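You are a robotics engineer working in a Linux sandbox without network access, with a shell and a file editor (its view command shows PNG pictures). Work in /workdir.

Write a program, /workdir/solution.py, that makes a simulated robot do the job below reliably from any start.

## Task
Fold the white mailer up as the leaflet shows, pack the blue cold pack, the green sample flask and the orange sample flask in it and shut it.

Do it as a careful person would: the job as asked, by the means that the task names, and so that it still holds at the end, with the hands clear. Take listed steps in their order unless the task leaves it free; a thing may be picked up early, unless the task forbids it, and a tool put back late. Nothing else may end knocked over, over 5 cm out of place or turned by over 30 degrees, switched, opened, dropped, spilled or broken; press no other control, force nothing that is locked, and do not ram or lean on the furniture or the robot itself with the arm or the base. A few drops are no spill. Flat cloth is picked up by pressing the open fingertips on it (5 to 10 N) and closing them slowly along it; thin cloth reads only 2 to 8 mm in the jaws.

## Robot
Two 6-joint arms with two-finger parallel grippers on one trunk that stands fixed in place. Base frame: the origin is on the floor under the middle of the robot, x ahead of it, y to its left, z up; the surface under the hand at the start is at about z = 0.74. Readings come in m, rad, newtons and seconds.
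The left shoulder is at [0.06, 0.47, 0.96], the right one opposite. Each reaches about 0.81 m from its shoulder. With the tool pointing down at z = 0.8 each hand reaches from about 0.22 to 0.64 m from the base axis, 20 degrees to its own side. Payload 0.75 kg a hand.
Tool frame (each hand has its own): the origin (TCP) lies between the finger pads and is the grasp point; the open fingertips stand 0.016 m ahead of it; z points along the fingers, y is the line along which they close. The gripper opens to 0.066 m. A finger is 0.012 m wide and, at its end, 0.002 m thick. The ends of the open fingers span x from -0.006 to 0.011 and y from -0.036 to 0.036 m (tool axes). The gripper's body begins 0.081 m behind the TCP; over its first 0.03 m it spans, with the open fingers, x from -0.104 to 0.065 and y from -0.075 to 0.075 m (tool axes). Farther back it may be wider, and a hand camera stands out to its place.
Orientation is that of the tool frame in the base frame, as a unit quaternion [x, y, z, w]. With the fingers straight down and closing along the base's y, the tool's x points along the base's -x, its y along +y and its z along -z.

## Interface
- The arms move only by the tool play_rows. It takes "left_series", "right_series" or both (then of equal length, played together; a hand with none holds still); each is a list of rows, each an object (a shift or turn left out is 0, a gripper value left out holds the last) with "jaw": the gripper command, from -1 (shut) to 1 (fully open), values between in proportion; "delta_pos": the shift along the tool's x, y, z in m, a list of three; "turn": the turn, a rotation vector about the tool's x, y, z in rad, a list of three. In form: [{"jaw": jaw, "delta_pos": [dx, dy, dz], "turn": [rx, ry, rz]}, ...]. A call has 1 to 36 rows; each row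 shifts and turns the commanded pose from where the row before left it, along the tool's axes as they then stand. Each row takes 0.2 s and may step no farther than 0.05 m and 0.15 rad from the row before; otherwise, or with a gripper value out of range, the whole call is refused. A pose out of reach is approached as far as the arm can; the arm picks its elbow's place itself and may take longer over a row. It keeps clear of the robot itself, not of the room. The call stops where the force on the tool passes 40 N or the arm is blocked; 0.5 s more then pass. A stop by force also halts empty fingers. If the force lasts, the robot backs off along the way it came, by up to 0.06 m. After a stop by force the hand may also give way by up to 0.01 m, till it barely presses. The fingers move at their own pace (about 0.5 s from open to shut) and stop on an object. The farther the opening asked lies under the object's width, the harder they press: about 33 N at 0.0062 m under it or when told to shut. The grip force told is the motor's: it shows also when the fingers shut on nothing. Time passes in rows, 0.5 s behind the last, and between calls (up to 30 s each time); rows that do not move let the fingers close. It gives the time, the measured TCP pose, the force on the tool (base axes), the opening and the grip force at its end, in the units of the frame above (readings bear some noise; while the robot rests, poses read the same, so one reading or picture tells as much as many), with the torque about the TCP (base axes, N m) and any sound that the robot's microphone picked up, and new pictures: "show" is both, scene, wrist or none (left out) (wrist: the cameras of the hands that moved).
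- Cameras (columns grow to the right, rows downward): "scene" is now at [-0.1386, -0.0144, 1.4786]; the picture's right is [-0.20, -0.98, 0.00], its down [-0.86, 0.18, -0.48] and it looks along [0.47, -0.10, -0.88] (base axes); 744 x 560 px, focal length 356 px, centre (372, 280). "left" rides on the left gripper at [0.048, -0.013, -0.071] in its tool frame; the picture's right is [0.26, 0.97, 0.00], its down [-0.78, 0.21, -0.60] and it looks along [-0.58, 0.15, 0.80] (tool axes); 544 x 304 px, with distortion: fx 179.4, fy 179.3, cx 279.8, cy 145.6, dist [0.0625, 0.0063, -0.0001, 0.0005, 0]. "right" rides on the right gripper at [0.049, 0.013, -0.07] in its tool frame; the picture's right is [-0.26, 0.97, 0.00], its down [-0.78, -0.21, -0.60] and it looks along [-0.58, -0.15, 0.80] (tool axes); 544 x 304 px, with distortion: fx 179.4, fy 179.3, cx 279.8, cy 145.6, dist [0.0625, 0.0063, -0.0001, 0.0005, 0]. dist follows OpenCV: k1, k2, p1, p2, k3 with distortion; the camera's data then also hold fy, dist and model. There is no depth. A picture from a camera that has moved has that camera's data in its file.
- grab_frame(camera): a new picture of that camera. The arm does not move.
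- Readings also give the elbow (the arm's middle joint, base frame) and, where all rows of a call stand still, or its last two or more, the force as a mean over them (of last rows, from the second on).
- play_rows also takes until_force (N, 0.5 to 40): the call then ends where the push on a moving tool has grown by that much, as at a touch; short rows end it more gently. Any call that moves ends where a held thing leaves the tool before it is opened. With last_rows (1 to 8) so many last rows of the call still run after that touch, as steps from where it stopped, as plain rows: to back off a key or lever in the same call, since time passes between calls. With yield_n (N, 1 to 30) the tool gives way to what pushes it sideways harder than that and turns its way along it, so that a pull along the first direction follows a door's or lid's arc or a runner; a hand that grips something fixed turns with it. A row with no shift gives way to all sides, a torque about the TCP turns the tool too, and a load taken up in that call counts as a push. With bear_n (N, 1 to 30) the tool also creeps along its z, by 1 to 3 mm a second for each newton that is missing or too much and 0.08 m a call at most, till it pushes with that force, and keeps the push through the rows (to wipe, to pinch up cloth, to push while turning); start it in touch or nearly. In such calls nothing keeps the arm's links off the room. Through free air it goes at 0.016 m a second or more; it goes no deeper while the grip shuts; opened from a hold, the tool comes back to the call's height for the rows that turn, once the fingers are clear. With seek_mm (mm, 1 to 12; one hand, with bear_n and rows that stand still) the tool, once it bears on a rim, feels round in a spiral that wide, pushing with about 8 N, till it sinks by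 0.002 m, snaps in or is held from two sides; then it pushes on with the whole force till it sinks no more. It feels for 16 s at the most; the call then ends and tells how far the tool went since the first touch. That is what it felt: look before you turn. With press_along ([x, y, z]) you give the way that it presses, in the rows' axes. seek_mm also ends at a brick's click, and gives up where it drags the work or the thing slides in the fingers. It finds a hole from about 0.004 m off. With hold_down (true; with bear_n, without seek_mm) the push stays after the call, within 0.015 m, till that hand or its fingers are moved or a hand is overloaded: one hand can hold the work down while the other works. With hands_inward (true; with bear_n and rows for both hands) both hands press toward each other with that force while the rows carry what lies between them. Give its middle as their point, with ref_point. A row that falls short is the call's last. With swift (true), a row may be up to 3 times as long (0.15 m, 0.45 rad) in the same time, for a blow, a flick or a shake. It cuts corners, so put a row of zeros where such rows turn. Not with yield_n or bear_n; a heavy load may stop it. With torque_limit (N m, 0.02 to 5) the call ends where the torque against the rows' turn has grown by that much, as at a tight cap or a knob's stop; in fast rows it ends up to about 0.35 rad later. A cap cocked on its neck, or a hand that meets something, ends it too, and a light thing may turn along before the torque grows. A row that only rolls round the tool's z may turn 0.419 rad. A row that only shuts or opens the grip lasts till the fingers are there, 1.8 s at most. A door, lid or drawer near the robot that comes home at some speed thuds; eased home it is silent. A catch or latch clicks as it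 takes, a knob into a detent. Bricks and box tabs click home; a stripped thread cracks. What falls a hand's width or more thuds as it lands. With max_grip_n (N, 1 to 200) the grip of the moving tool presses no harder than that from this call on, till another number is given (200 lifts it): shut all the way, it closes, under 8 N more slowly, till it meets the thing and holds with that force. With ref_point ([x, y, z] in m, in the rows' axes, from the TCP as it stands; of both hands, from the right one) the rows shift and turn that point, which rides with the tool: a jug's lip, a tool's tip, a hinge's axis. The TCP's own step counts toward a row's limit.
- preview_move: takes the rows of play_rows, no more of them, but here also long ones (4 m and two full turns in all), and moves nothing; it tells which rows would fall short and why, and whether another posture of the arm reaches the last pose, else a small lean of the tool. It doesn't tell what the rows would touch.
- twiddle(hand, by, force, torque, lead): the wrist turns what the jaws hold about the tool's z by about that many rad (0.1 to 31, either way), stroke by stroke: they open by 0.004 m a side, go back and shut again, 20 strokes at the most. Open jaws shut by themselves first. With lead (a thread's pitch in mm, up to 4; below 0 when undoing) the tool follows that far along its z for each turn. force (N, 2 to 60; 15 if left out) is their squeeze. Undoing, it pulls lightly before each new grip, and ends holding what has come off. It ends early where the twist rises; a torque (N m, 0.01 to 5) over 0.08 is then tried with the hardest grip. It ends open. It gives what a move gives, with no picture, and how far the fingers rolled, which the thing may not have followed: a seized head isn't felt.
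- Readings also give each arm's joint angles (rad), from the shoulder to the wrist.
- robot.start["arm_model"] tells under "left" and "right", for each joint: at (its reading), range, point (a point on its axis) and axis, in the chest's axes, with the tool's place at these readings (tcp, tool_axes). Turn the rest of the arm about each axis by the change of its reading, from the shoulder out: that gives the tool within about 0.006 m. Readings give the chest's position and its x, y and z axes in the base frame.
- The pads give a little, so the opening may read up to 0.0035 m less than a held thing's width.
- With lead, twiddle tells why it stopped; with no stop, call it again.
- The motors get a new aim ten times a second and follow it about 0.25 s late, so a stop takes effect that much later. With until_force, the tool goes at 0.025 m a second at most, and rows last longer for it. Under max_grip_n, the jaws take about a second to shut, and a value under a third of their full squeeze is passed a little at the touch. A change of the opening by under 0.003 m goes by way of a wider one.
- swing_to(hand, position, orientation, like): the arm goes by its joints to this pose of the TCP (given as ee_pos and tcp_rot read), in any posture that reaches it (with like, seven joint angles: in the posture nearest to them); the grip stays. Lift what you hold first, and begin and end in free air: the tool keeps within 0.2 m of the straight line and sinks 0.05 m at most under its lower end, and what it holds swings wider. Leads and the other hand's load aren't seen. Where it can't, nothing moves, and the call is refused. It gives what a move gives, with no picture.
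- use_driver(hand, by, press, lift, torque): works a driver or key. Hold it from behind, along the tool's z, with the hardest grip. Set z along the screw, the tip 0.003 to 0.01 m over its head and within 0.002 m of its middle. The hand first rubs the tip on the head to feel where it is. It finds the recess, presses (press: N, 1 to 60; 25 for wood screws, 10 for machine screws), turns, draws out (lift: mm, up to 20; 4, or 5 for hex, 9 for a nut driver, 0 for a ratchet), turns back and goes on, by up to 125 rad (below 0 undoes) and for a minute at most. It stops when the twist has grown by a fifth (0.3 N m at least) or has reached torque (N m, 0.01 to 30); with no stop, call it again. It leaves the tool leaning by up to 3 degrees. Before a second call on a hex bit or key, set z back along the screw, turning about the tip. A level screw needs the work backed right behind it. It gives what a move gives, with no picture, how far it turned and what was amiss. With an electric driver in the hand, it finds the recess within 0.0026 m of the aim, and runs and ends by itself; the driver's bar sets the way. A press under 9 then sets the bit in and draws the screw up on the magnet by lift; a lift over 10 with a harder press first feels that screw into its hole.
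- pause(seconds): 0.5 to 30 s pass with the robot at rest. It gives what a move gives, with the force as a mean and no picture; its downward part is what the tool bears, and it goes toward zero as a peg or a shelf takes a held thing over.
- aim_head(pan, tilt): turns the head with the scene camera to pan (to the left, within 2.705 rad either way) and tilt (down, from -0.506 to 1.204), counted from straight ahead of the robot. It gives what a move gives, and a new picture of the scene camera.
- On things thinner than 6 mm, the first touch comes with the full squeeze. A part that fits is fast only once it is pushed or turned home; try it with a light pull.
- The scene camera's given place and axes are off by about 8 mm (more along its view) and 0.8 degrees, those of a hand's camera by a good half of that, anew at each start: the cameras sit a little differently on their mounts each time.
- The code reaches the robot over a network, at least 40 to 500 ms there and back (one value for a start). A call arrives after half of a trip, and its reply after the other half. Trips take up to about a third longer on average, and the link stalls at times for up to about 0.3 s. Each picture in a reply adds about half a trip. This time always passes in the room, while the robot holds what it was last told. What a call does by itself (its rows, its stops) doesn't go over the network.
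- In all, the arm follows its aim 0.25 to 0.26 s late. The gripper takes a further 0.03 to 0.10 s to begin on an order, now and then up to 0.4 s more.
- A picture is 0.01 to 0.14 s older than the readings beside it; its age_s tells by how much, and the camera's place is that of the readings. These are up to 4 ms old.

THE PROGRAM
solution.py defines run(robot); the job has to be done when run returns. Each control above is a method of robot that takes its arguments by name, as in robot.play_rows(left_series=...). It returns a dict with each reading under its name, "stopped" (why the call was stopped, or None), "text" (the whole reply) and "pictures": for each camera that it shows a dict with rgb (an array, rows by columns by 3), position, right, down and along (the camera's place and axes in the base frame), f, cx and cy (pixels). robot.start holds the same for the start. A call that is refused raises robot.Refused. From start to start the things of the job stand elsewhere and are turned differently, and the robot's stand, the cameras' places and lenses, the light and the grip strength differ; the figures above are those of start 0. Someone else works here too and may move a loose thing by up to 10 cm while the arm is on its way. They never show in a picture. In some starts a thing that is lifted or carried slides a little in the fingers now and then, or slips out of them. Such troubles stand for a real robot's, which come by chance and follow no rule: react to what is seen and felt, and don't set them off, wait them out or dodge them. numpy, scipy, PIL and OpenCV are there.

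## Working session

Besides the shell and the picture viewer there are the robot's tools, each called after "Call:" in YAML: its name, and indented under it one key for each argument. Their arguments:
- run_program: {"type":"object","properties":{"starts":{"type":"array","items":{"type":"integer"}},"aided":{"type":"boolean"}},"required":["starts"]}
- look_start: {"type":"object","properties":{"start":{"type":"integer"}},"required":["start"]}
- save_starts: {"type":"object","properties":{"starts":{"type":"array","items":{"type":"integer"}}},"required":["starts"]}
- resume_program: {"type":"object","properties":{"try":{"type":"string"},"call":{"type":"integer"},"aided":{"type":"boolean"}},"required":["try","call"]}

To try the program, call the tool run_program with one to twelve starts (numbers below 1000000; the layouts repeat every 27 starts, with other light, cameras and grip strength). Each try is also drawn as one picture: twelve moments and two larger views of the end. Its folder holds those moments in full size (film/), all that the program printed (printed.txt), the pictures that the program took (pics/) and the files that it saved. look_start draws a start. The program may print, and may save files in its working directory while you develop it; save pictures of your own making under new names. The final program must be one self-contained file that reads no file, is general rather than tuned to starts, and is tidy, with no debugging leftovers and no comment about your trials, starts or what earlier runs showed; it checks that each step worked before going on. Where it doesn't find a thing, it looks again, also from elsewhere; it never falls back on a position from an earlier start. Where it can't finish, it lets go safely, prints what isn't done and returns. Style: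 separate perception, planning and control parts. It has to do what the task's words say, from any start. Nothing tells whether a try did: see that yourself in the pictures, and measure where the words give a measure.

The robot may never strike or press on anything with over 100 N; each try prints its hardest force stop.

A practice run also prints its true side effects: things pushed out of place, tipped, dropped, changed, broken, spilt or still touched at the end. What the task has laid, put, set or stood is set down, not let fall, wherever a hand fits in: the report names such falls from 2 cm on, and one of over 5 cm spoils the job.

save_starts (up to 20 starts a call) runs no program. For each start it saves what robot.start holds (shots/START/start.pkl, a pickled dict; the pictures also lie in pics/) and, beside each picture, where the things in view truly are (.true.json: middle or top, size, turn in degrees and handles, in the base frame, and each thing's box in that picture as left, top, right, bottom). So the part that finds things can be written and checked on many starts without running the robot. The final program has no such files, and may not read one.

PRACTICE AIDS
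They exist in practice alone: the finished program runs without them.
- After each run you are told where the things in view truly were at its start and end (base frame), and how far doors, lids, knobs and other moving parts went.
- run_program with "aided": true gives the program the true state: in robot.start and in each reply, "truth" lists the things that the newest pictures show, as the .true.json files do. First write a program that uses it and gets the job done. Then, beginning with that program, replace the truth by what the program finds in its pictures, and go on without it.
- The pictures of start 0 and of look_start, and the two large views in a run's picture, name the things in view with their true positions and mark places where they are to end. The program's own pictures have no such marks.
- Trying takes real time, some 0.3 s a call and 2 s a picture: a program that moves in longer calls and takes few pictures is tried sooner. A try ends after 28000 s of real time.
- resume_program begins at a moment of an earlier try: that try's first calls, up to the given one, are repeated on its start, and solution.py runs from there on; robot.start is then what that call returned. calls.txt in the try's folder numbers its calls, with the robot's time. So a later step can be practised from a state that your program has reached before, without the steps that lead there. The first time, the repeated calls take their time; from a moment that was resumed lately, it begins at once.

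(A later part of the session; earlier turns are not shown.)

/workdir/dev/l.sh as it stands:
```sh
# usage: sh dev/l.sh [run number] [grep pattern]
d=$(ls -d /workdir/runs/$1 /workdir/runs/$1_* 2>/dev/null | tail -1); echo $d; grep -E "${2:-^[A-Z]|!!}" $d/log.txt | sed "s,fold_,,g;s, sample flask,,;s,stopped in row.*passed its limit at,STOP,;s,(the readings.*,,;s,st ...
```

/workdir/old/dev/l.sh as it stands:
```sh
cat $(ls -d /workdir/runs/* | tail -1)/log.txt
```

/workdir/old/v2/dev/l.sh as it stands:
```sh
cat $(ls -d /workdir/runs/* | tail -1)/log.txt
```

View /workdir/tmp/sheet.png

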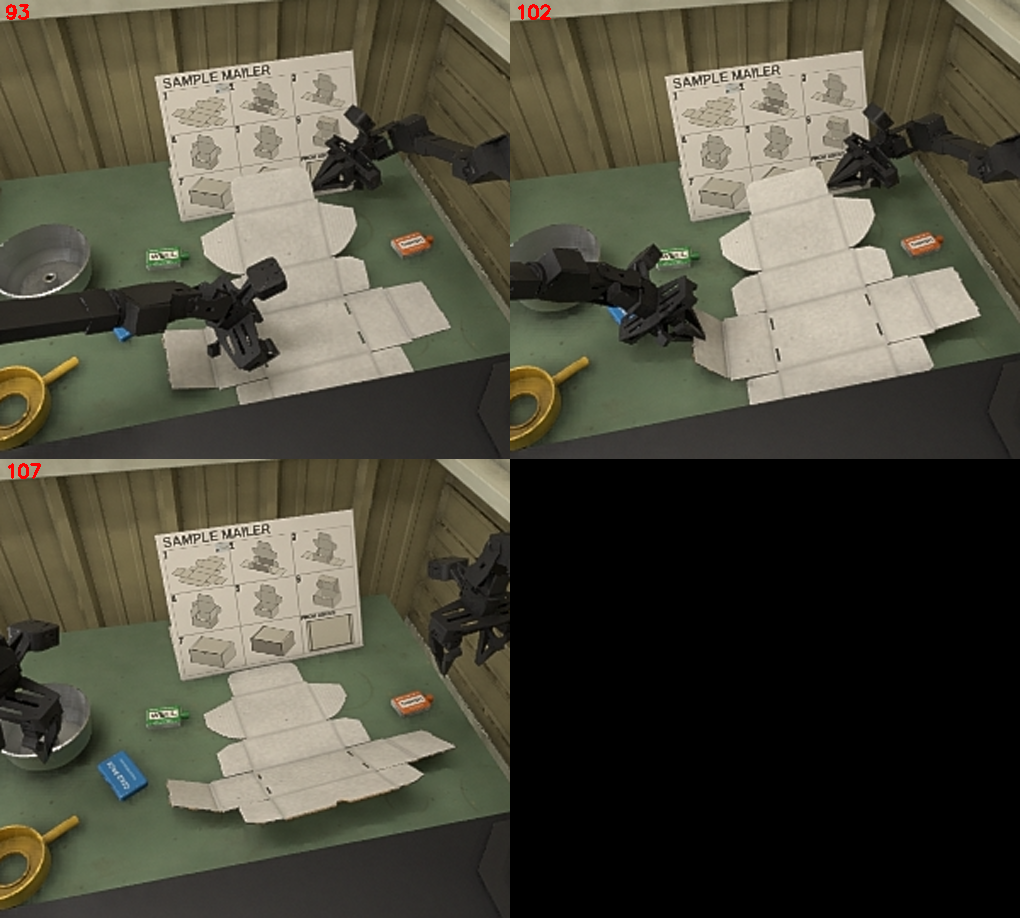

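```bash
cd /workdir; cat src/5_plan.py
```

```text
# ----------------------------------------------------------------------------------------
# Planning
# ----------------------------------------------------------------------------------------

REST = {"left": hand_pose([0.32, 0.20, 0.96], -30), "right": hand_pose([0.36, -0.45, 0.95], 10)}

# Poses from which the hands' cameras see the flat blank in widely different postures.
SURVEY_POSES = {
    "left": [hand_pose([0.33, -0.13, 0.86], 0, 40, -30), hand_pose([0.33, -0.02, 0.84], -20, 30, -100),
             hand_pose([0.38, 0.00, 0.87], -90), hand_pose([0.41, 0.03, 0.87], 180, 35, -20),
             hand_pose([0.50, -0.04, 0.85], 180, 30, -80)],
    "right": [hand_pose([0.42, -0.28, 0.85], -130, 35, 60), hand_pose([0.41, -0.38, 0.86], 20, 20, 80),
              hand_pose([0.32, -0.12, 0.86], 50, 10, -100), hand_pose([0.40, -0.36, 0.84], 110, 15, -60),
              hand_pose([0.50, -0.20, 0.86], 170, 5, 30)]}

# Poses from which the hands' cameras overlook the table.
LOOKOUTS = {"left": [hand_pose([0.36, 0.10, 0.95], -20), hand_pose([0.52, 0.08, 0.93], -90, 10, -40),
                     hand_pose([0.34, 0.05, 0.90], -140)],
            "right": [hand_pose([0.42, -0.50, 0.93], 10), hand_pose([0.54, -0.38, 0.93], 90, 10, 10),
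                      hand_pose([0.32, -0.45, 0.90], 130)]}

# Where the mailer has to lie for each part of the work to be within the hands' reach.
BACK_PLACE = (0.303, -0.213, -6)
FRONT_PLACE = (0.362, -0.18, 0)
LEFT_WALL_PLACE = (0.305, -0.125, 0)
RIGHT_EARS_PLACE = (0.345, -0.07, 18)
RIGHT_WALL_PLACE = (0.345, -0.06, 3)
PACKING_PLACE = (0.34, -0.28, 0)
LID_PLACE = (0.36, -0.08, 0)

# Where each item is out of the folding's way, and where the right hand can pick it up.
PARKING = {COLD_PACK: (0.415, 0.115), GREEN_FLASK: (0.52, 0.05), ORANGE_FLASK: (0.465, -0.47)}
PICKING = {COLD_PACK: (0.38, -0.02), GREEN_FLASK: (0.38, -0.02), ORANGE_FLASK: (0.47, -0.42)}

# Where the box stands while an item goes in, and the item's v and the height of its underside there.
BERTHS = {COLD_PACK: (PACKING_PLACE, -24, 3), GREEN_FLASK: (PACKING_PLACE, 31, 3), ORANGE_FLASK: (LID_PLACE, -23, 20)}


def spot(place, u, v, w):
    """A point given in mm in the mailer's frame."""
    return carry(on_table(place), np.array([u, v, w]) * MM)


def axis(place, way):
    return turn(Z, place[2]) @ way


def over(place, u, v, w, heading=0, lean=0, toward=0, point=TIP):
    """A hand's pose, with its point and its bearings given in the mailer's frame."""
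    return hand_pose(spot(place, u, v, w), place[2] + heading, lean, place[2] + toward, point)


def on_panel(mailer, panel, position, fingers, jaws, point=TIP):
    """A hand's pose, with its point (mm) and the ways of its fingers and jaws given as in the flat blank."""
    z = unit(fingers)
    y = unit(jaws - z * (jaws @ z))
    rotation = np.stack([np.cross(y, z), y, z], 1)
    return mailer.pose(panel) @ frame(np.array(position) * MM - rotation @ point, rotation)


def moved(place, to):
    """The motion that takes the mailer from one place to another."""
    return on_table(to) @ inverse(on_table(place))


def tipped(place, u, degrees):
    """The motion that tips the mailer about a line across it; its far end rises if degrees are negative."""
    return about(spot(place, u, 0, 0), axis(place, Y), degrees)


def leaning(shoulder, position, heading):
    """A hand's pose with its fingertips at a position, leaning as its reach and the robot's plate demand."""
    away = (position - shoulder)[:2]
    lean = np.interp(np.linalg.norm(away), (0.55, 0.60, 0.64, 0.67, 0.70, 0.725), (0, 10, 20, 30, 40, 48)) * unit(away)
    lean[0] -= np.interp(position[0], (0.2, 0.3), (35, 0))
    return hand_pose(position, heading, np.linalg.norm(lean), bearing(lean))


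# Where fingertips press to draw the mailer along: u, v, the jaws' opening and the hand's heading.
ON_FLAT_BLANK = {"right": (15, -20, OPEN, 90), "left": (30, 205, SHUT, 0)}
ON_RIGHT_END = {"right": (-10, -200, SHUT, 170)}
ON_BOTH_ENDS = {**ON_RIGHT_END, "left": (-15, 130, SHUT, 0)}


def pressing(shoulder, place, w, u, v, jaw, heading):
    """Shut fingers may lean as they press on the mailer; open ones stand upright, so that both touch."""
    position, heading = spot(place, u, v, w), place[2] + heading
    return leaning(shoulder, position, heading) if jaw == SHUT else hand_pose(position, heading)


# The blank's left end serves as a handle until the front wall stands.

HANDLE_FOLDS = {"left outer": 7, "left top": 14, "left inner": 35}


def bent_end(place, fold):
    return Mailer(place, {"left top": fold / 2, "left inner": fold / 2})


def at_left_end(place, fold, beyond, w):
    """The outer fingertip against the edge of the blank's left end, which it bends up by friction."""
    point = bent_end(place, fold).point(0, 248.5 + beyond, 0, "left inner") + w * MM * Z
    return hand_pose(point, place[2], 10, place[2] - 90, fingertip(1))


def under_left_end(place, v, w, lean):
    return over(place, 0, v, w, 0, lean, -90, fingertip(1))


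def handle_grip(place, fold=50):
    return hand_pose(bent_end(place, fold).point(0, 223, 1.5, "left inner"), place[2], 90 - fold, place[2] - 90)


def under_lid(place, fold, aside=0):
    """Shut fingers that sweep the back wall up from under the lid, with the hand beyond the right wing."""
    holds = [(15, 225, -50, -12, 1), (22, 226, -48, -12, 12), (32, 226, -46, -5, 24), (45, 226, -44, 10, 24),
             (60, 220, -42, 22, 24), (85, 192, -34, 38, 22), (105, 140, -24, 55, 22)]
    radius, v, slant, inward = blend(fold, holds)
    cos, sin = cos_sin(inward)
    mailer = Mailer(place, {"back": fold})
    jaws = mailer.pose("back")[:3, :3].T @ axis(place, -X)
    return on_panel(mailer, "back", (59 + radius, v - aside, -6), np.r_[-sin, cos * cos_sin(slant)], jaws)


def lid_sweep(place, first, last, strokes=3):
    return [[(under_lid(place, fold), SHUT) for fold in between(start, end, 18 // strokes)]
            for start, end in itertools.pairwise(np.linspace(first, last, strokes + 1))]


def on_floor(place, w):
    """Both open fingertips of the left hand on the floor, with the hand clear of the rising back wall."""
    return over(place, -15, 52, w, -74, 38, -74, TIP - 4 * MM * X)


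def on_back_wall(place, fold):
    """Shut fingers that bend the back wall past upright, so that it stays up."""
    point = Mailer(place, {"back": fold}).point(125, -15, -2, "back")
    return hand_pose(point, place[2] + 90, np.interp(fold, (110, 142), (45, 17)), place[2] + 180)


def front_grip(place, fold, tip=0, lean=0):
    """A pinch on the front wall, with the mailer tipped back by tip."""
    pinch = on_panel(Mailer(place, {"front": fold}), "front", (-101, -58, 1.5), np.r_[cos_sin(lean), 0], -Z)
    return tipped(place, 59, tip) @ pinch


def sprung_front_grip(place, fold):
    """The pinch on the upright front wall, set down to where that spot is when the wall has sprung back."""
    cos, sin = cos_sin(fold)
    return shifted(front_grip(place, 92, lean=20), axis(place, 42 * MM * np.array([-cos, 0, sin - 1])))


def way_to_front(place):
    """Open jaws pass behind the robot's plate and around the front wall of the tipped mailer."""
    grip = front_grip(place, 30, 25)
    lower = carry(grip, fingertip(1))
    v = carry(inverse(on_table(place)), lower)[1] / MM
    return [shifted(grip, spot(place, u, v, w) - lower) for u, w in ((-135, 130), (-125, 68), (-100, 62))] + [grip]


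# An ear is pushed in by shut fingers. A stroke gives its wall (-1 front, 1 back), the ear's folds at the
# halts and on the way back, the way out as v and w, and then, by the ear's fold, the fingertips' height
# and the hand's heading, lean and toward as for the left side.
FRONT_EAR = (-1, (-35, 90, 158), (122, 83), (60, 40), [(60, 28, -90, 32, -90), (140, 28, -90, 38, -90)])
EAR_STROKES = {
    "left": [FRONT_EAR,
             (1, (-55, 20, 98), (62,), (60, 40), [(0, 27, -95, 49, -96), (50, 27, -95, 49, -90)]),
             (1, (25, 100, 152), (120,), (10, 65), [(55, 42, -158, 34, -42), (100, 30, -158, 34, -42)])],
    "right": [(1, (-50, 20, 100, 160), (124, 85), (60, 40),
               [(-50, 29, -95, 53, -97), (20, 29, -94, 54, -96), (55, 29, -89, 54, -93),
                (100, 37, -82, 54, -90), (130, 37, -62, 52, -72), (158, 37, -48, 54, -63)]),
              FRONT_EAR]}


def ear_stroke(place, sign, wall, halts, way_back, way_out, holds):
    """The pose from which to begin pushing an ear in, and the strokes that do it and come back out."""
    def at(fold, radius=43, aside=(0, 0)):
        w, heading, lean, toward = blend(fold, holds)
        cos, sin = cos_sin(fold)
        u, v = 59 - radius * sin + 5 * cos, 90 + radius * cos + 5 * sin
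        return over(place, wall * u, sign * (v + aside[0]), w + aside[1], sign * heading, lean, sign * toward)

    strokes = [[at(halts[0])]]
    strokes += [[at(fold) for fold in between(a, b, (b - a) // 14 + 1)] for a, b in zip(halts, halts[1:])]
    strokes.append([at(fold, 48) for fold in way_back] + [at(way_back[-1], 48, way_out)])
    return at(halts[0], aside=(60, 40)), [[(pose, SHUT) for pose in stroke] for stroke in strokes]


# A side wall is raised and rolled over by the fingertip that ends up inside the box. A step gives that fingertip's v and w,
# the hand's lean inward, the jaws' opening and the hand's heading as for the right side.
WALL_APPROACH = [[(275, 130, 44, 0, 90)], [(275, 15, 48, 0, 90)], [(228, 15, 48, 0, 90)]]
WALL_RAISING = [[(215, 36, 46, 0, 90)], [(185, 52, 44, 0, 95)], [(160, 54, 42, 0, 100)],
                [(141, 55, 40, 0, 110)], [(123, 67, 36, 0, 130)]]
WALL_RAISED = {"left": [[(127, 95, 32, 0, 155)]], "right": [[(106, 74, 32, 0, 145)]]}
WALL_TIPPING = {"left": [[(108, 94, 25, 0, 165), (94, 91, 22, 30, 170)], [(80, 89, 20, 34, 175)]],
                "right": [[(108, 100, 25, 0, 165), (94, 99, 22, 30, 170)], [(80, 97, 20, 34, 175)]]}
WALL_ROLLING = [[(73, 81, 18, 32, 180)], [(75, 69, 12, 25, 180)], [(74, 55, 4, 23, 180)]]
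WALL_ROLLING_AGAIN = [[(104, 125, 30, 66, 150)], [(104, 76, 30, 66, 150)], [(50, 78, 30, 66, 160)],
                      [(50, 62, 20, 54, 172)], [(58, 46, 8, 40, 180)]]
WALL_LOWERING = [[(66, 36, 0, 31, 180)], [(60, 18, 0, 38, 180)]]
WALL_STRADDLING = [[(64, 110, -3, 46, 180)]]
WALL_SEATING = [[(64, 16, -3, 46, 180)]]


def wall_strokes(place, sign, strokes):
    return [[(over(place, -10, sign * v, w, -sign * heading, lean, -sign * 90, fingertip(sign, jaw)), jaw)
             for v, w, lean, jaw, heading in stroke] for stroke in strokes]


def back_righting(place):
    """One finger draws the back wall upright while the other keeps the left wall up."""
    strokes = [[(30, 152, 92, 45, 0), (100, 152, 100, 48, 66)], [(100, 110, 112, 50, 66)], [(53, 110, 112, 50, 66)],
               [(44, 110, 112, 50, 66)], [(66, 112, 112, 50, 66), (66, 156, 98, 45, 66)], [(0, 156, 92, 42, 0)]]
    return [[(over(place, u, v, w, -90, lean, -90, fingertip(1, jaw)), jaw) for u, v, w, lean, jaw in stroke]
            for stroke in strokes] + wall_strokes(place, 1, [[(128, 86, 30, 0, 155)]])


def wall_grip(place, sign, w=48):
    """A grip from above on a finished side wall."""
    return over(place, -12, sign * 89.5, w, 180)


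def on_left_wall(place, w):
    """Both open fingertips on top of the left wall, with the hand clear of the lid's swing."""
    return over(place, -5, 90, w, 90, 35, -90, TIP - 4 * MM * X)


# A wing is swept round by one finger and creased between both. A step gives that fingertip's way
# ahead of the lid and its v, and the jaws' opening.
WING_SWEEP = [[(-30, 185, 0), (-30, 130, 0)], [(0, 130, 0), (24, 121, 10)], [(39, 107, 40), (45, 88, 66)],
              [(43, 66, 66), (35, 48, 66)]]
WING_CREASE = [[(24, 44, 46), (12, 44, 22), (1.5, 44, 0)], [(1.5, 44, 0)] * 3]
WING_RELEASE = [[(22, 44, 44), (40, 55, 66), (45, 90, 66), (45, 150, 66)]]


def beside_lid(mailer, sign, ahead, v, jaw, height=50, lean=56):
    cos, sin = cos_sin(lean)
    return on_panel(mailer, "lid", (134 + height, sign * v, 1.5 + ahead), (-cos, -sign * sin, 0), -sign * Z,
                    fingertip(-sign, jaw))


def wing_strokes(mailer, sign, strokes):
    return [[(beside_lid(mailer, sign, *step), step[2]) for step in stroke] for stroke in strokes]


def flap_grip(mailer, fold, radius=33):
    cos, sin = cos_sin(10)
    return on_panel(mailer.with_folds({"flap": fold}), "flap", (249 + radius, -25, 1.5), (-cos, sin, 0), Z)


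def tucking(mailer):
    """Strokes in which one finger keeps the flap bent as the other swings the lid down, and then shuts it."""
    def tilted(tilt, flap=0):
        return mailer.with_folds({"back": 87, "lid": tilt + 3, "flap": flap})

    def on_lid(tilt, radius, off):
        return tilted(tilt).point(134 + radius, -30, 1.5 - off, "lid")

    def on_flap(tilt, flap, radius):
        return tilted(tilt, flap).point(249 + radius, -30, -0.5, "flap")

    def jaws(lean):
        return axis(mailer.place, np.insert(cos_sin(lean), 1, 0)) * OPENING

    def span(front, rear):
        way = axis(-mailer.place, rear - front)
        pose = hand_pose((front + rear) / 2, mailer.place[2] + 90, bearing(way[::2]), mailer.place[2])
        return [(pose, np.linalg.norm(way) / MM)]

    now = mailer.folds["back"] + mailer.folds["lid"] - 90
    leading = [span(on_flap(tilt, flap, 50), on_flap(tilt, flap, 50) + jaws(lean))
               for tilt, flap, lean in ((now, mailer.folds["flap"], 0), (12, 68, -5), (28, 78, -8)) if tilt >= now]
    bending = [span(on_flap(tilt, flap, 48), on_lid(tilt, radius, 1))
               for tilt, flap, radius in ((40, 90, 83), (46, 106, 82), (56, 108, 82), (68, 108, 82)) if tilt >= now]
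    letting, *shutting = [span(on_lid(tilt, radius, 2) - jaws(lean), on_lid(tilt, radius, 2))
                          for tilt, radius, lean in ((70, 84, 25), (80, 92, -8), (90, 92, -8))]
    return leading + bending + [letting], shutting


def surface(parts):
    """Points all over convex parts."""
    shares = np.linspace(0.2, 0.8, 4)[:, None, None]
    pairs = np.array([pair for part in parts for pair in itertools.combinations(part, 2)])
    return np.vstack([*parts, *(shares * pairs[:, 0] + (1 - shares) * pairs[:, 1])])


class Space:
    """The room that is left to one hand among the table, the robot, the mailer and the other hand."""

    WANTED, AMPLE = 0.025, 0.04

    def __init__(self, arm, other, mailer, jaw):
        load = [block((-46, 54), (-28, 28), (-6, 14))] if arm.holds in ITEMS else []
        self.arm, self.mailer, self.body = arm, mailer, surface(hand_parts(np.eye(4), jaw) + load)
        self.other = spatial.cKDTree(surface(other.parts()))
        corners = {panel: mailer.corners(panel) for panel in PANELS} if mailer else {}
        self.bounds = {panel: (at.min(0) - self.AMPLE, at.max(0) + self.AMPLE) for panel, at in corners.items()}

    def room(self, pose):
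        """How far the hand at a pose is from the mailer, the robot's plate and the other arm, if not amply."""
        points = carry(pose, self.body)
        least, most = points.min(0), points.max(0)
        rooms = [self.AMPLE, np.maximum(points[:, 0] - PLATE[-1, 0], points[:, 2] - PLATE[-1, 2]).min(),
                 self.other.query(points[::5], distance_upper_bound=0.06)[0].min() - 0.015]
        rooms += [self.mailer.distance(panel, points).min() for panel, (low, high) in self.bounds.items()
                  if (least < high).all() and (most > low).all()]
        return min(rooms)

    def _rooms(self, pose):
        """The room beside the hand, and that beyond an item's height under it."""
        return np.array([self.room(pose), carry(pose, self.body)[:, 2].min() - TABLE - 0.01])

    def _lack(self, start, end, ends, too_much=np.inf):
        """By how much the room falls short on a swing. It need only grow with the way from the route's ends."""
        worst, path = 0, np.linspace(start, end, int(abs(end - start).max() / 0.05) + 3)
        for q in itertools.chain(path[2::3], path[1::3], path[::3]):
            pose = self.arm.chain.true_pose(q)
            wanted = np.min([rooms - 4 * MM + 0.1 * np.linalg.norm(pose[:3, 3] - at) for at, rooms in ends], 0)
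            worst = max(worst, *(np.minimum(wanted, self.WANTED) - self._rooms(pose)))
            if worst >= too_much:
                break
        return worst

    def route(self, pose):
        """The joint angles by way of which the hand swings to a pose: the shortest way with room enough."""
        chain, side = self.arm.chain, SIDES[self.arm.hand] * Y
        start, end = self.arm.goal_q, chain.posture(pose)
        require(end is not None, f"the {self.arm.hand} hand cannot reach {pose[:3, 3].round(3)}")

        def ways_out(q):
            here = chain.true_pose(q)
            shifts = (-0.07 * here[:3, 2], 0.07 * Z, 0.09 * side + 0.03 * Z, 0.03 * Z - 0.05 * X, 0.15 * Z,
                      0.12 * Z - 0.08 * X, 0.16 * side + 0.12 * Z)
            tries = [chain.joints(shifted(here, by), q) for by in shifts]
            return [q] + [out for out, miss in tries if miss < MM and out[4] > 0.2]

        def length(way):
            return np.linalg.norm(np.diff(way, axis=0) * [1, 1, 0.7, 0.3, 0.4, 0.2], axis=1).sum()

        ends = [(at[:3, 3], self._rooms(at)) for at in (self.arm.goal, pose)]
        middles = [[], [chain.posture(REST[self.arm.hand])], [chain.posture(shifted(REST[self.arm.hand], 0.09 * Z))]]
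        ways = [[start, out, *middle, back, end] for out, middle, back
                in itertools.product(ways_out(start), middles, ways_out(end))]
        ways.sort(key=length)
        for allowed in np.array([1, 6, 12, 18, 24, np.inf]) * MM:
            clear = {}
            for way in ways:
                legs = {(id(a), id(b)): (a, b) for a, b in zip(way, way[1:]) if a is not b}
                for key, leg in legs.items():
                    if key not in clear and all(clear.get(other, True) for other in legs):
                        clear[key] = self._lack(*leg, ends, allowed) < allowed
                if all(clear.get(key) for key in legs):
                    return [b for _, b in legs.values()]

    def grasp(self, place):
        """The heading with which the hand best comes down over an item, or None if it cannot."""
        def merit(heading):
            poses = [hand_pose([*place[:2], TABLE + w * MM], heading) for w in (5, 50, 100)]
            if any(self.arm.chain.posture(pose) is None for pose in poses) or min(map(self.room, poses)) < 0.015:
                return -np.inf
            return -abs(wrap(heading - 130))

        heading = max((place[2], place[2] + 180), key=merit)
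        return heading if np.isfinite(merit(heading)) and place[0] > PLATE[-1, 0] + 0.1 else None

    def drag(self, start, end):
        """The poses in which two fingertips on an item begin and end drawing it toward end, or None."""
        shoulder = self.arm.chain.shoulder
        away = bearing(start - shoulder[:2])
        for share in (1, 0.7, 0.4):
            ways = []
            for twist in (0, 45, -45, 90, -90, 135, -135):
                poses = [leaning(shoulder, np.r_[position, TABLE + 18 * MM], away + twist)
                         for position in (start, start + share * (end - start))]
                if all(self.arm.chain.posture(pose) is not None for pose in poses):
                    room = min(self.room(shifted(pose, lift * Z)) for pose in poses for lift in (0, 0.04))
                    ways.append((min(room, 0.03) - abs(twist) * MM / 20, poses))
            if ways:
                return max(ways, key=lambda way: way[0])[1]
        return None


def in_the_way(item, place, mailer):
    """Whether an item lies where the blank or a hand has to pass during the folding."""
    points = surface(item.bodies(place))
    blanks = [Mailer(passing) for passing in np.linspace(mailer.place, BACK_PLACE, 3)]
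    if min(blank.distance(panel, points).min() for blank in blanks for panel in PANELS) < 0.02:
        return True
    lanes = [(FRONT_PLACE, (-65, 0), (65, 255)), (FRONT_PLACE, (-70, 250), (22, 320)), (BACK_PLACE, (235, -260), (315, 0))]
    for origin, low, high in lanes:
        local = carry(inverse(on_table(origin)), points)[:, :2] / MM
        if ((local > low) & (local < high)).all(1).any():
            return True
    return False
```

```bash
cd /workdir; sh dev/l.sh 112_start34 '^T|!!|S END' 220; for s in 28 34 36; do echo == $s; awk '/step 3/,/step 4/' runs/112_start$s/log.txt | cut -c1-170 | sed -n '10,60p'; done
```

```text
/workdir/runs/112_start34
 #79 take_handle>bend_left_end L3 [-6 207 7] e[-6 -7 -14] F[2 -2 0] w66.0 R3 [48 -21 2] e[2 0 -1] F[1 0 0] w66.1  !! STOP 40 N 
T #79 TROUBLE take_handle>bend_left_end: a move was STOP 40 N 
S END ck#174 t301 real 410 (352 -185 -1.3) F=90 B=86 LBe=-24 Li=21
== 28
 #84 fold_back>crease_back L8 [-12 49 5] e[2 -2 4] F[-2 9 16] w66.0 (308 -207 -1.6) B=11 Li=16 lid=8
L #85 t174 fold_back>crease_back (307 -207 -2.2) err (-0 -0 -0.6) B=15/11 Li=15/16 mis 0.0 | lid=8
 #86 fold_back>crease_back R7 [226 -74 136] e[4 -5 -9] F[19 -2 -7] w0.1 (314 -202 2.7) B=32 Li=16 lid=13 flap=2
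 #87 fold_back>crease_back R6 [133 -62 190] e[1 -1 -4] F[13 0 -3] w0.1 (316 -200 4.1) B=64 Li=16 lid=9 flap=2
 #88 fold_back>crease_back R6 [47 -39 170] e[3 0 0] F[11 2 -1] w0.1 (315 -201 3.3) B=90 lid=9 Lw=-6
 #89 fold_back>crease_back R18 [238 -72 117] e[0 2 -5] F[-14 0 3] w0.1 (314 -201 3.2) B=37 Li=16
 #90 fold_back>crease_back L3 [-12 76 44] e[2 -1 -7] F[6 -12 -6] w66.0 (314 -200 3.3) B=36 Li=16
L #91 t189 fold_back>crease_back (313 -201 2.6) err (-1 -0 -0.7) B=37/36 lid=0/0 mis 0.0 |
  route take_handle>travel left legs 2 lack 0 ends [34, 32] 0.2s
 #92 take_handle>travel L14 [-1 233 65] e[-1 -3 0] F[5 -7 -6] w66.0 
 #93 take_handle>feel_table L2 [-1 226 23] e[-1 -2 2] F[-5 7 4] w66.0 
 #94 take_handle>feel_table L2 [-1 226 16] e[-1 -2 1] F[0 -2 7] w65.8 
 #95 fold_back>take_handle L2 [-2 217 16] e[-2 0 0] F[-4 11 6] w66.1 
 #96 fold_back>take_handle L2 [-5 211 34] e[-5 -5 3] F[5 -8 -5] w66.1 
 #97 fold_back>take_handle L2 [-1 207 39] e[-1 -3 3] F[0 -1 3] w66.1 
 #98 take_handle>pinch L4 [-1 208 39] e[-1 -2 3] F[1 -2 2] w2.4 
 #99 fold_back>slide_by_handle L5 [20 191 45] e[0 0 4] F[-6 6 4] w2.4 
L #100 t205 fold_back>slide_by_handle (305 -218 -4.6) err (0 -1 0.0) Lo=1/1 Lt=12/10 Li=35/37 mis 0.0 |
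 #101 fold_back>travel R2 [259 -46 97] e[-1 1 -9] F[16 0 -6] w0.1 
 #102 fold_back L1 [3 212 41] e[1 2 0] F[-2 4 7] w2.3 
 #103 fold_back R6 [199 -42 170] e[0 1 -5] F[12 -1 -5] w0.1 
 #104 fold_back R6 [115 -36 194] e[1 1 -2] F[11 1 -4] w0.1 
 #105 fold_back R6 [42 -27 156] e[2 0 3] F[10 1 -3] w0.1 
L #106 t216 fold_back (302 -219 -5.7) err (-0 -0 -0.4) B=94/93 lid=3/6 mis 0.0 | Lt=7
 #107 fold_back>overbend_back R11 [15 -17 46] e[6 -2 1] F[8 2 1] w0.1 
 #108 fold_back>overbend_back R4 [6 -17 43] e[-3 -2 -2] F[6 -1 7] w0.1 
 #109 fold_back>overbend_back R4 [-3 -16 39] e[-12 -1 -6] F[8 -1 14] w0.1 
 #110 fold_back>overbend_back R4 [-12 -15 36] e[-21 0 -9] F[10 0 15] w0.1 
 #111 fold_back>overbend_back R4 [-17 -15 33] e[-26 0 -12] F[13 2 19] w0.1 
 #112 fold_back>overbend_back R4 [-19 -15 31] e[-28 0 -14] F[13 1 21] w0.1 
 #113 fold_back>overbend_back R4 [-27 -16 27] e[-36 -1 -18] F[10 2 17] w0.1 
 #114 fold_back>overbend_back R4 [-32 -16 23] e[-41 -1 -22] F[13 4 14] w0.1 
 #115 fold_back>overbend_back R9 [80 -17 63] e[1 -2 -1] F[-11 -4 2] w0.1 
L #116 t236 fold_back (273 -217 -12.4) err (-0 0 -0.5) B=91/93 lid=-4/-6 LBe=-34/-33 RBe=-35/-33 mis 0.0 | Lt=7
S ck#117 t239 real 331 step 4: fold up the front wall
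== 34
 #122 fold_back>crease_back L8 [-13 54 4] e[4 -1 3] F[-2 5 12] w66.0 (307 -212 -3.0) B=11 Li=21 lid=8
 #123 fold_back>crease_back L1 [-13 53 4] e[4 -1 3] F[-1 -1 15] w66.0 (307 -211 -3.0) B=11 Li=21 lid=8
L #124 t214 fold_back>crease_back (306 -210 -2.7) err (-1 0 0.3) B=16/11 Li=20/21 mis 0.0 | lid=8
 #125 fold_back>crease_back R7 [226 -71 134] e[3 -6 -11] F[16 -2 -7] w0.2 (313 -206 1.3) B=32 Li=21 lid=12
 #126 fold_back>crease_back R6 [135 -59 189] e[2 0 -5] F[13 -1 -4] w0.2 (315 -205 2.7) B=63 Li=21 lid=10 flap=2
 #127 fold_back>crease_back R6 [46 -38 169] e[3 2 -1] F[12 1 0] w0.2 (315 -205 2.7) B=90 Li=21 lid=10 Lw=-7
 #128 fold_back>crease_back R18 [232 -71 118] e[-4 3 -4] F[-14 1 4] w0.2 (315 -205 2.7) B=37 Li=21
 #129 fold_back>crease_back L3 [-17 80 48] e[1 2 -3] F[6 -14 -5] w65.9 (314 -204 2.4) B=36 Li=21
L #130 t228 fold_back>crease_back (313 -203 2.7) err (-1 0 0.3) B=37/36 lid=0/0 mis 0.0 |
  route take_handle>travel left legs 2 lack 0 ends [33, 29] 0.4s
 #131 take_handle>travel L14 [0 235 70] e[0 -1 5] F[0 -2 4] w65.9 
 #132 take_handle>feel_table L2 [-1 228 23] e[-1 0 2] F[-5 6 4] w65.9 
 #133 take_handle>feel_table L2 [0 228 15] e[0 0 0] F[-6 7 11] w65.8 
 #134 take_handle>feel_table L1 [0 227 15] e[0 -1 0] F[-7 10 7] w65.8 
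 #135 fold_back>take_handle L2 [-4 211 16] e[-4 -6 0] F[-5 10 4] w65.8 
 #136 fold_back>take_handle L2 [-2 210 32] e[-2 -6 1] F[6 -8 -6] w65.5 
 #137 fold_back>take_handle L2 [-1 206 38] e[-1 -4 2] F[1 -2 4] w65.5 
 #138 take_handle>pinch L4 [1 208 36] e[1 -2 0] F[-1 0 1] w1.8 
 #139 fold_back>slide_by_handle L5 [22 194 41] e[1 0 0] F[-7 8 5] w1.8 
L #140 t243 fold_back>slide_by_handle (306 -214 -4.7) err (-1 0 -0.2) Lo=1/1 Lt=13/8 Li=35/40 mis 0.0 |
 #141 fold_back>travel R2 [256 -44 96] e[-4 3 -9] F[15 0 -6] w0.2 
 #142 fold_back L1 [2 207 37] e[1 1 -4] F[-5 6 7] w2.1 
 #143 fold_back R6 [200 -42 169] e[0 1 -5] F[14 -1 -5] w0.2 
 #144 fold_back R6 [116 -35 193] e[2 2 -3] F[11 0 -3] w0.2 
 #145 fold_back R6 [41 -26 155] e[1 1 2] F[10 0 -4] w0.2 
L #146 t252 fold_back (303 -214 -5.8) err (-1 0 0.2) B=95/93 lid=3/6 mis 0.0 | Lt=6 Li=42
 #147 fold_back>overbend_back R11 [15 -16 46] e[6 -1 1] F[8 4 0] w0.2 
 #148 fold_back>overbend_back R4 [7 -16 43] e[-2 -1 -2] F[5 -3 7] w0.2 
 #149 fold_back>overbend_back R4 [0 -15 40] e[-9 0 -5] F[10 -3 12] w0.2 
 #150 fold_back>overbend_back R4 [-10 -15 36] e[-19 0 -9] F[10 -2 18] w0.2 
 #151 fold_back>overbend_back R4 [-12 -14 33] e[-21 1 -12] F[12 -3 20] w0.2 
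 #152 fold_back>overbend_back R4 [-13 -14 31] e[-22 1 -14] F[14 0 19] w0.2 
 #153 fold_back>overbend_back R4 [-15 -14 28] e[-24 1 -17] F[16 -2 17] w0.2 
 #154 fold_back>overbend_back R4 [-26 -14 23] e[-35 1 -22] F[15 0 18] w0.2 
 #155 fold_back>overbend_back R9 [78 -14 62] e[-1 1 -2] F[-11 -5 2] w0.2 
L #156 t269 fold_back (278 -212 -11.7) err (-1 0 0.3) B=90/91 lid=-5/-6 LBe=-34/-33 RBe=-33/-33 mis 0.0 | Lt=4 Li=44
S ck#157 t271 real 373 step 4: fold up the front wall
== 36
 #90 fold_back>crease_back L8 [-12 48 6] e[4 0 5] F[-4 10 14] w66.1 (305 -204 -3.2) B=11 Li=20 lid=8
 #91 fold_back>crease_back L1 [-12 48 6] e[4 0 5] F[0 -4 14] w66.1 (305 -204 -3.2) B=11 Li=20 lid=8
L #92 t158 fold_back>crease_back (304 -204 -2.9) err (-1 -0 0.3) B=15/11 Li=19/20 mis 0.0 | lid=8
 #93 fold_back>crease_back R7 [224 -70 136] e[3 -2 -9] F[16 -2 -6] w0.0 (312 -200 1.6) B=33 Li=20 lid=13 flap=2
 #94 fold_back>crease_back R6 [132 -62 191] e[1 -1 -3] F[13 0 -4] w0.0 (314 -198 3.3) B=64 Li=20 lid=10 flap=2
 #95 fold_back>crease_back R6 [46 -39 169] e[2 0 -1] F[11 2 0] w0.0 (312 -199 1.9) B=90 Li=20 lid=11 Lw=-8
 #96 fold_back>crease_back R18 [237 -67 119] e[-1 3 -3] F[-13 0 4] w0.0 (312 -199 1.6) B=36 Li=20
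 #97 fold_back>crease_back L3 [-14 73 47] e[3 1 -4] F[5 -13 -5] w65.9 (311 -197 1.6) B=36 Li=20
L #98 t171 fold_back>crease_back (310 -198 1.9) err (-1 -1 0.3) B=37/36 lid=0/0 mis 0.0 |
  route take_handle>travel left legs 2 lack 0 ends [32, 30] 0.2s
 #99 take_handle>travel L14 [3 235 70] e[3 -1 5] F[1 -2 4] w65.9 
 #100 take_handle>feel_table L2 [0 229 23] e[0 1 2] F[-4 8 4] w65.9 
 #101 take_handle>feel_table L2 [0 229 15] e[0 1 0] F[-4 7 8] w65.8 
 #102 fold_back>take_handle L2 [2 222 15] e[2 5 0] F[-7 18 11] w66.1 
 #103 fold_back>take_handle L2 [-3 212 32] e[-3 -4 1] F[6 -8 -6] w66.0 
 #104 fold_back>take_handle L2 [-1 207 38] e[-1 -3 2] F[1 -2 3] w66.0 
 #105 take_handle>pinch L4 [-1 209 37] e[-1 -1 1] F[1 -4 3] w2.1 
 #106 fold_back>slide_by_handle L5 [21 189 43] e[0 1 2] F[-8 8 4] w2.0 
L #107 t184 fold_back>slide_by_handle (307 -215 -5.0) err (0 -1 0.3) Lo=0/2 Lt=13/8 Li=35/39 mis 0.0 |
 #108 fold_back>travel R2 [261 -46 97] e[0 1 -6] F[9 0 -3] w0.0 
 #109 fold_back L1 [0 209 40] e[1 2 -1] F[-3 2 8] w2.0 
 #110 fold_back R6 [200 -41 171] e[-1 2 -3] F[12 -1 -5] w0.0 
 #111 fold_back R6 [114 -34 193] e[0 3 -3] F[11 0 -4] w0.0 
 #112 fold_back R6 [40 -26 154] e[0 1 1] F[10 1 -2] w0.0 
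L #113 t194 fold_back (304 -214 -5.9) err (0 -0 0.0) B=94/93 lid=4/6 mis 0.0 | Lt=7 Li=41
 #114 fold_back>overbend_back R11 [13 -16 47] e[4 -1 2] F[7 3 0] w0.0 
 #115 fold_back>overbend_back R4 [4 -17 44] e[-5 -2 -1] F[5 0 7] w0.0 
 #116 fold_back>overbend_back R4 [-1 -17 39] e[-10 -2 -6] F[10 1 16] w0.0 
 #117 fold_back>overbend_back R4 [-7 -17 36] e[-16 -2 -9] F[12 0 18] w0.0 
 #118 fold_back>overbend_back R4 [-15 -17 34] e[-24 -2 -11] F[11 0 19] w0.0 
 #119 fold_back>overbend_back R4 [-17 -17 31] e[-26 -2 -14] F[10 0 21] w0.0 
 #120 fold_back>overbend_back R4 [-20 -17 28] e[-29 -2 -17] F[13 4 16] w0.0 
 #121 fold_back>overbend_back R4 [-25 -18 23] e[-34 -3 -22] F[14 3 15] w0.0 
 #122 fold_back>overbend_back R9 [79 -14 65] e[0 1 1] F[-9 -5 2] w0.0 
L #123 t211 fold_back (281 -213 -10.9) err (-0 -1 0.1) B=91/92 lid=-3/-5 LBe=-34/-33 RBe=-32/-33 mis 0.0 | Lt=6 Li=42
S ck#124 t214 real 314 step 4: fold up the front wall
```

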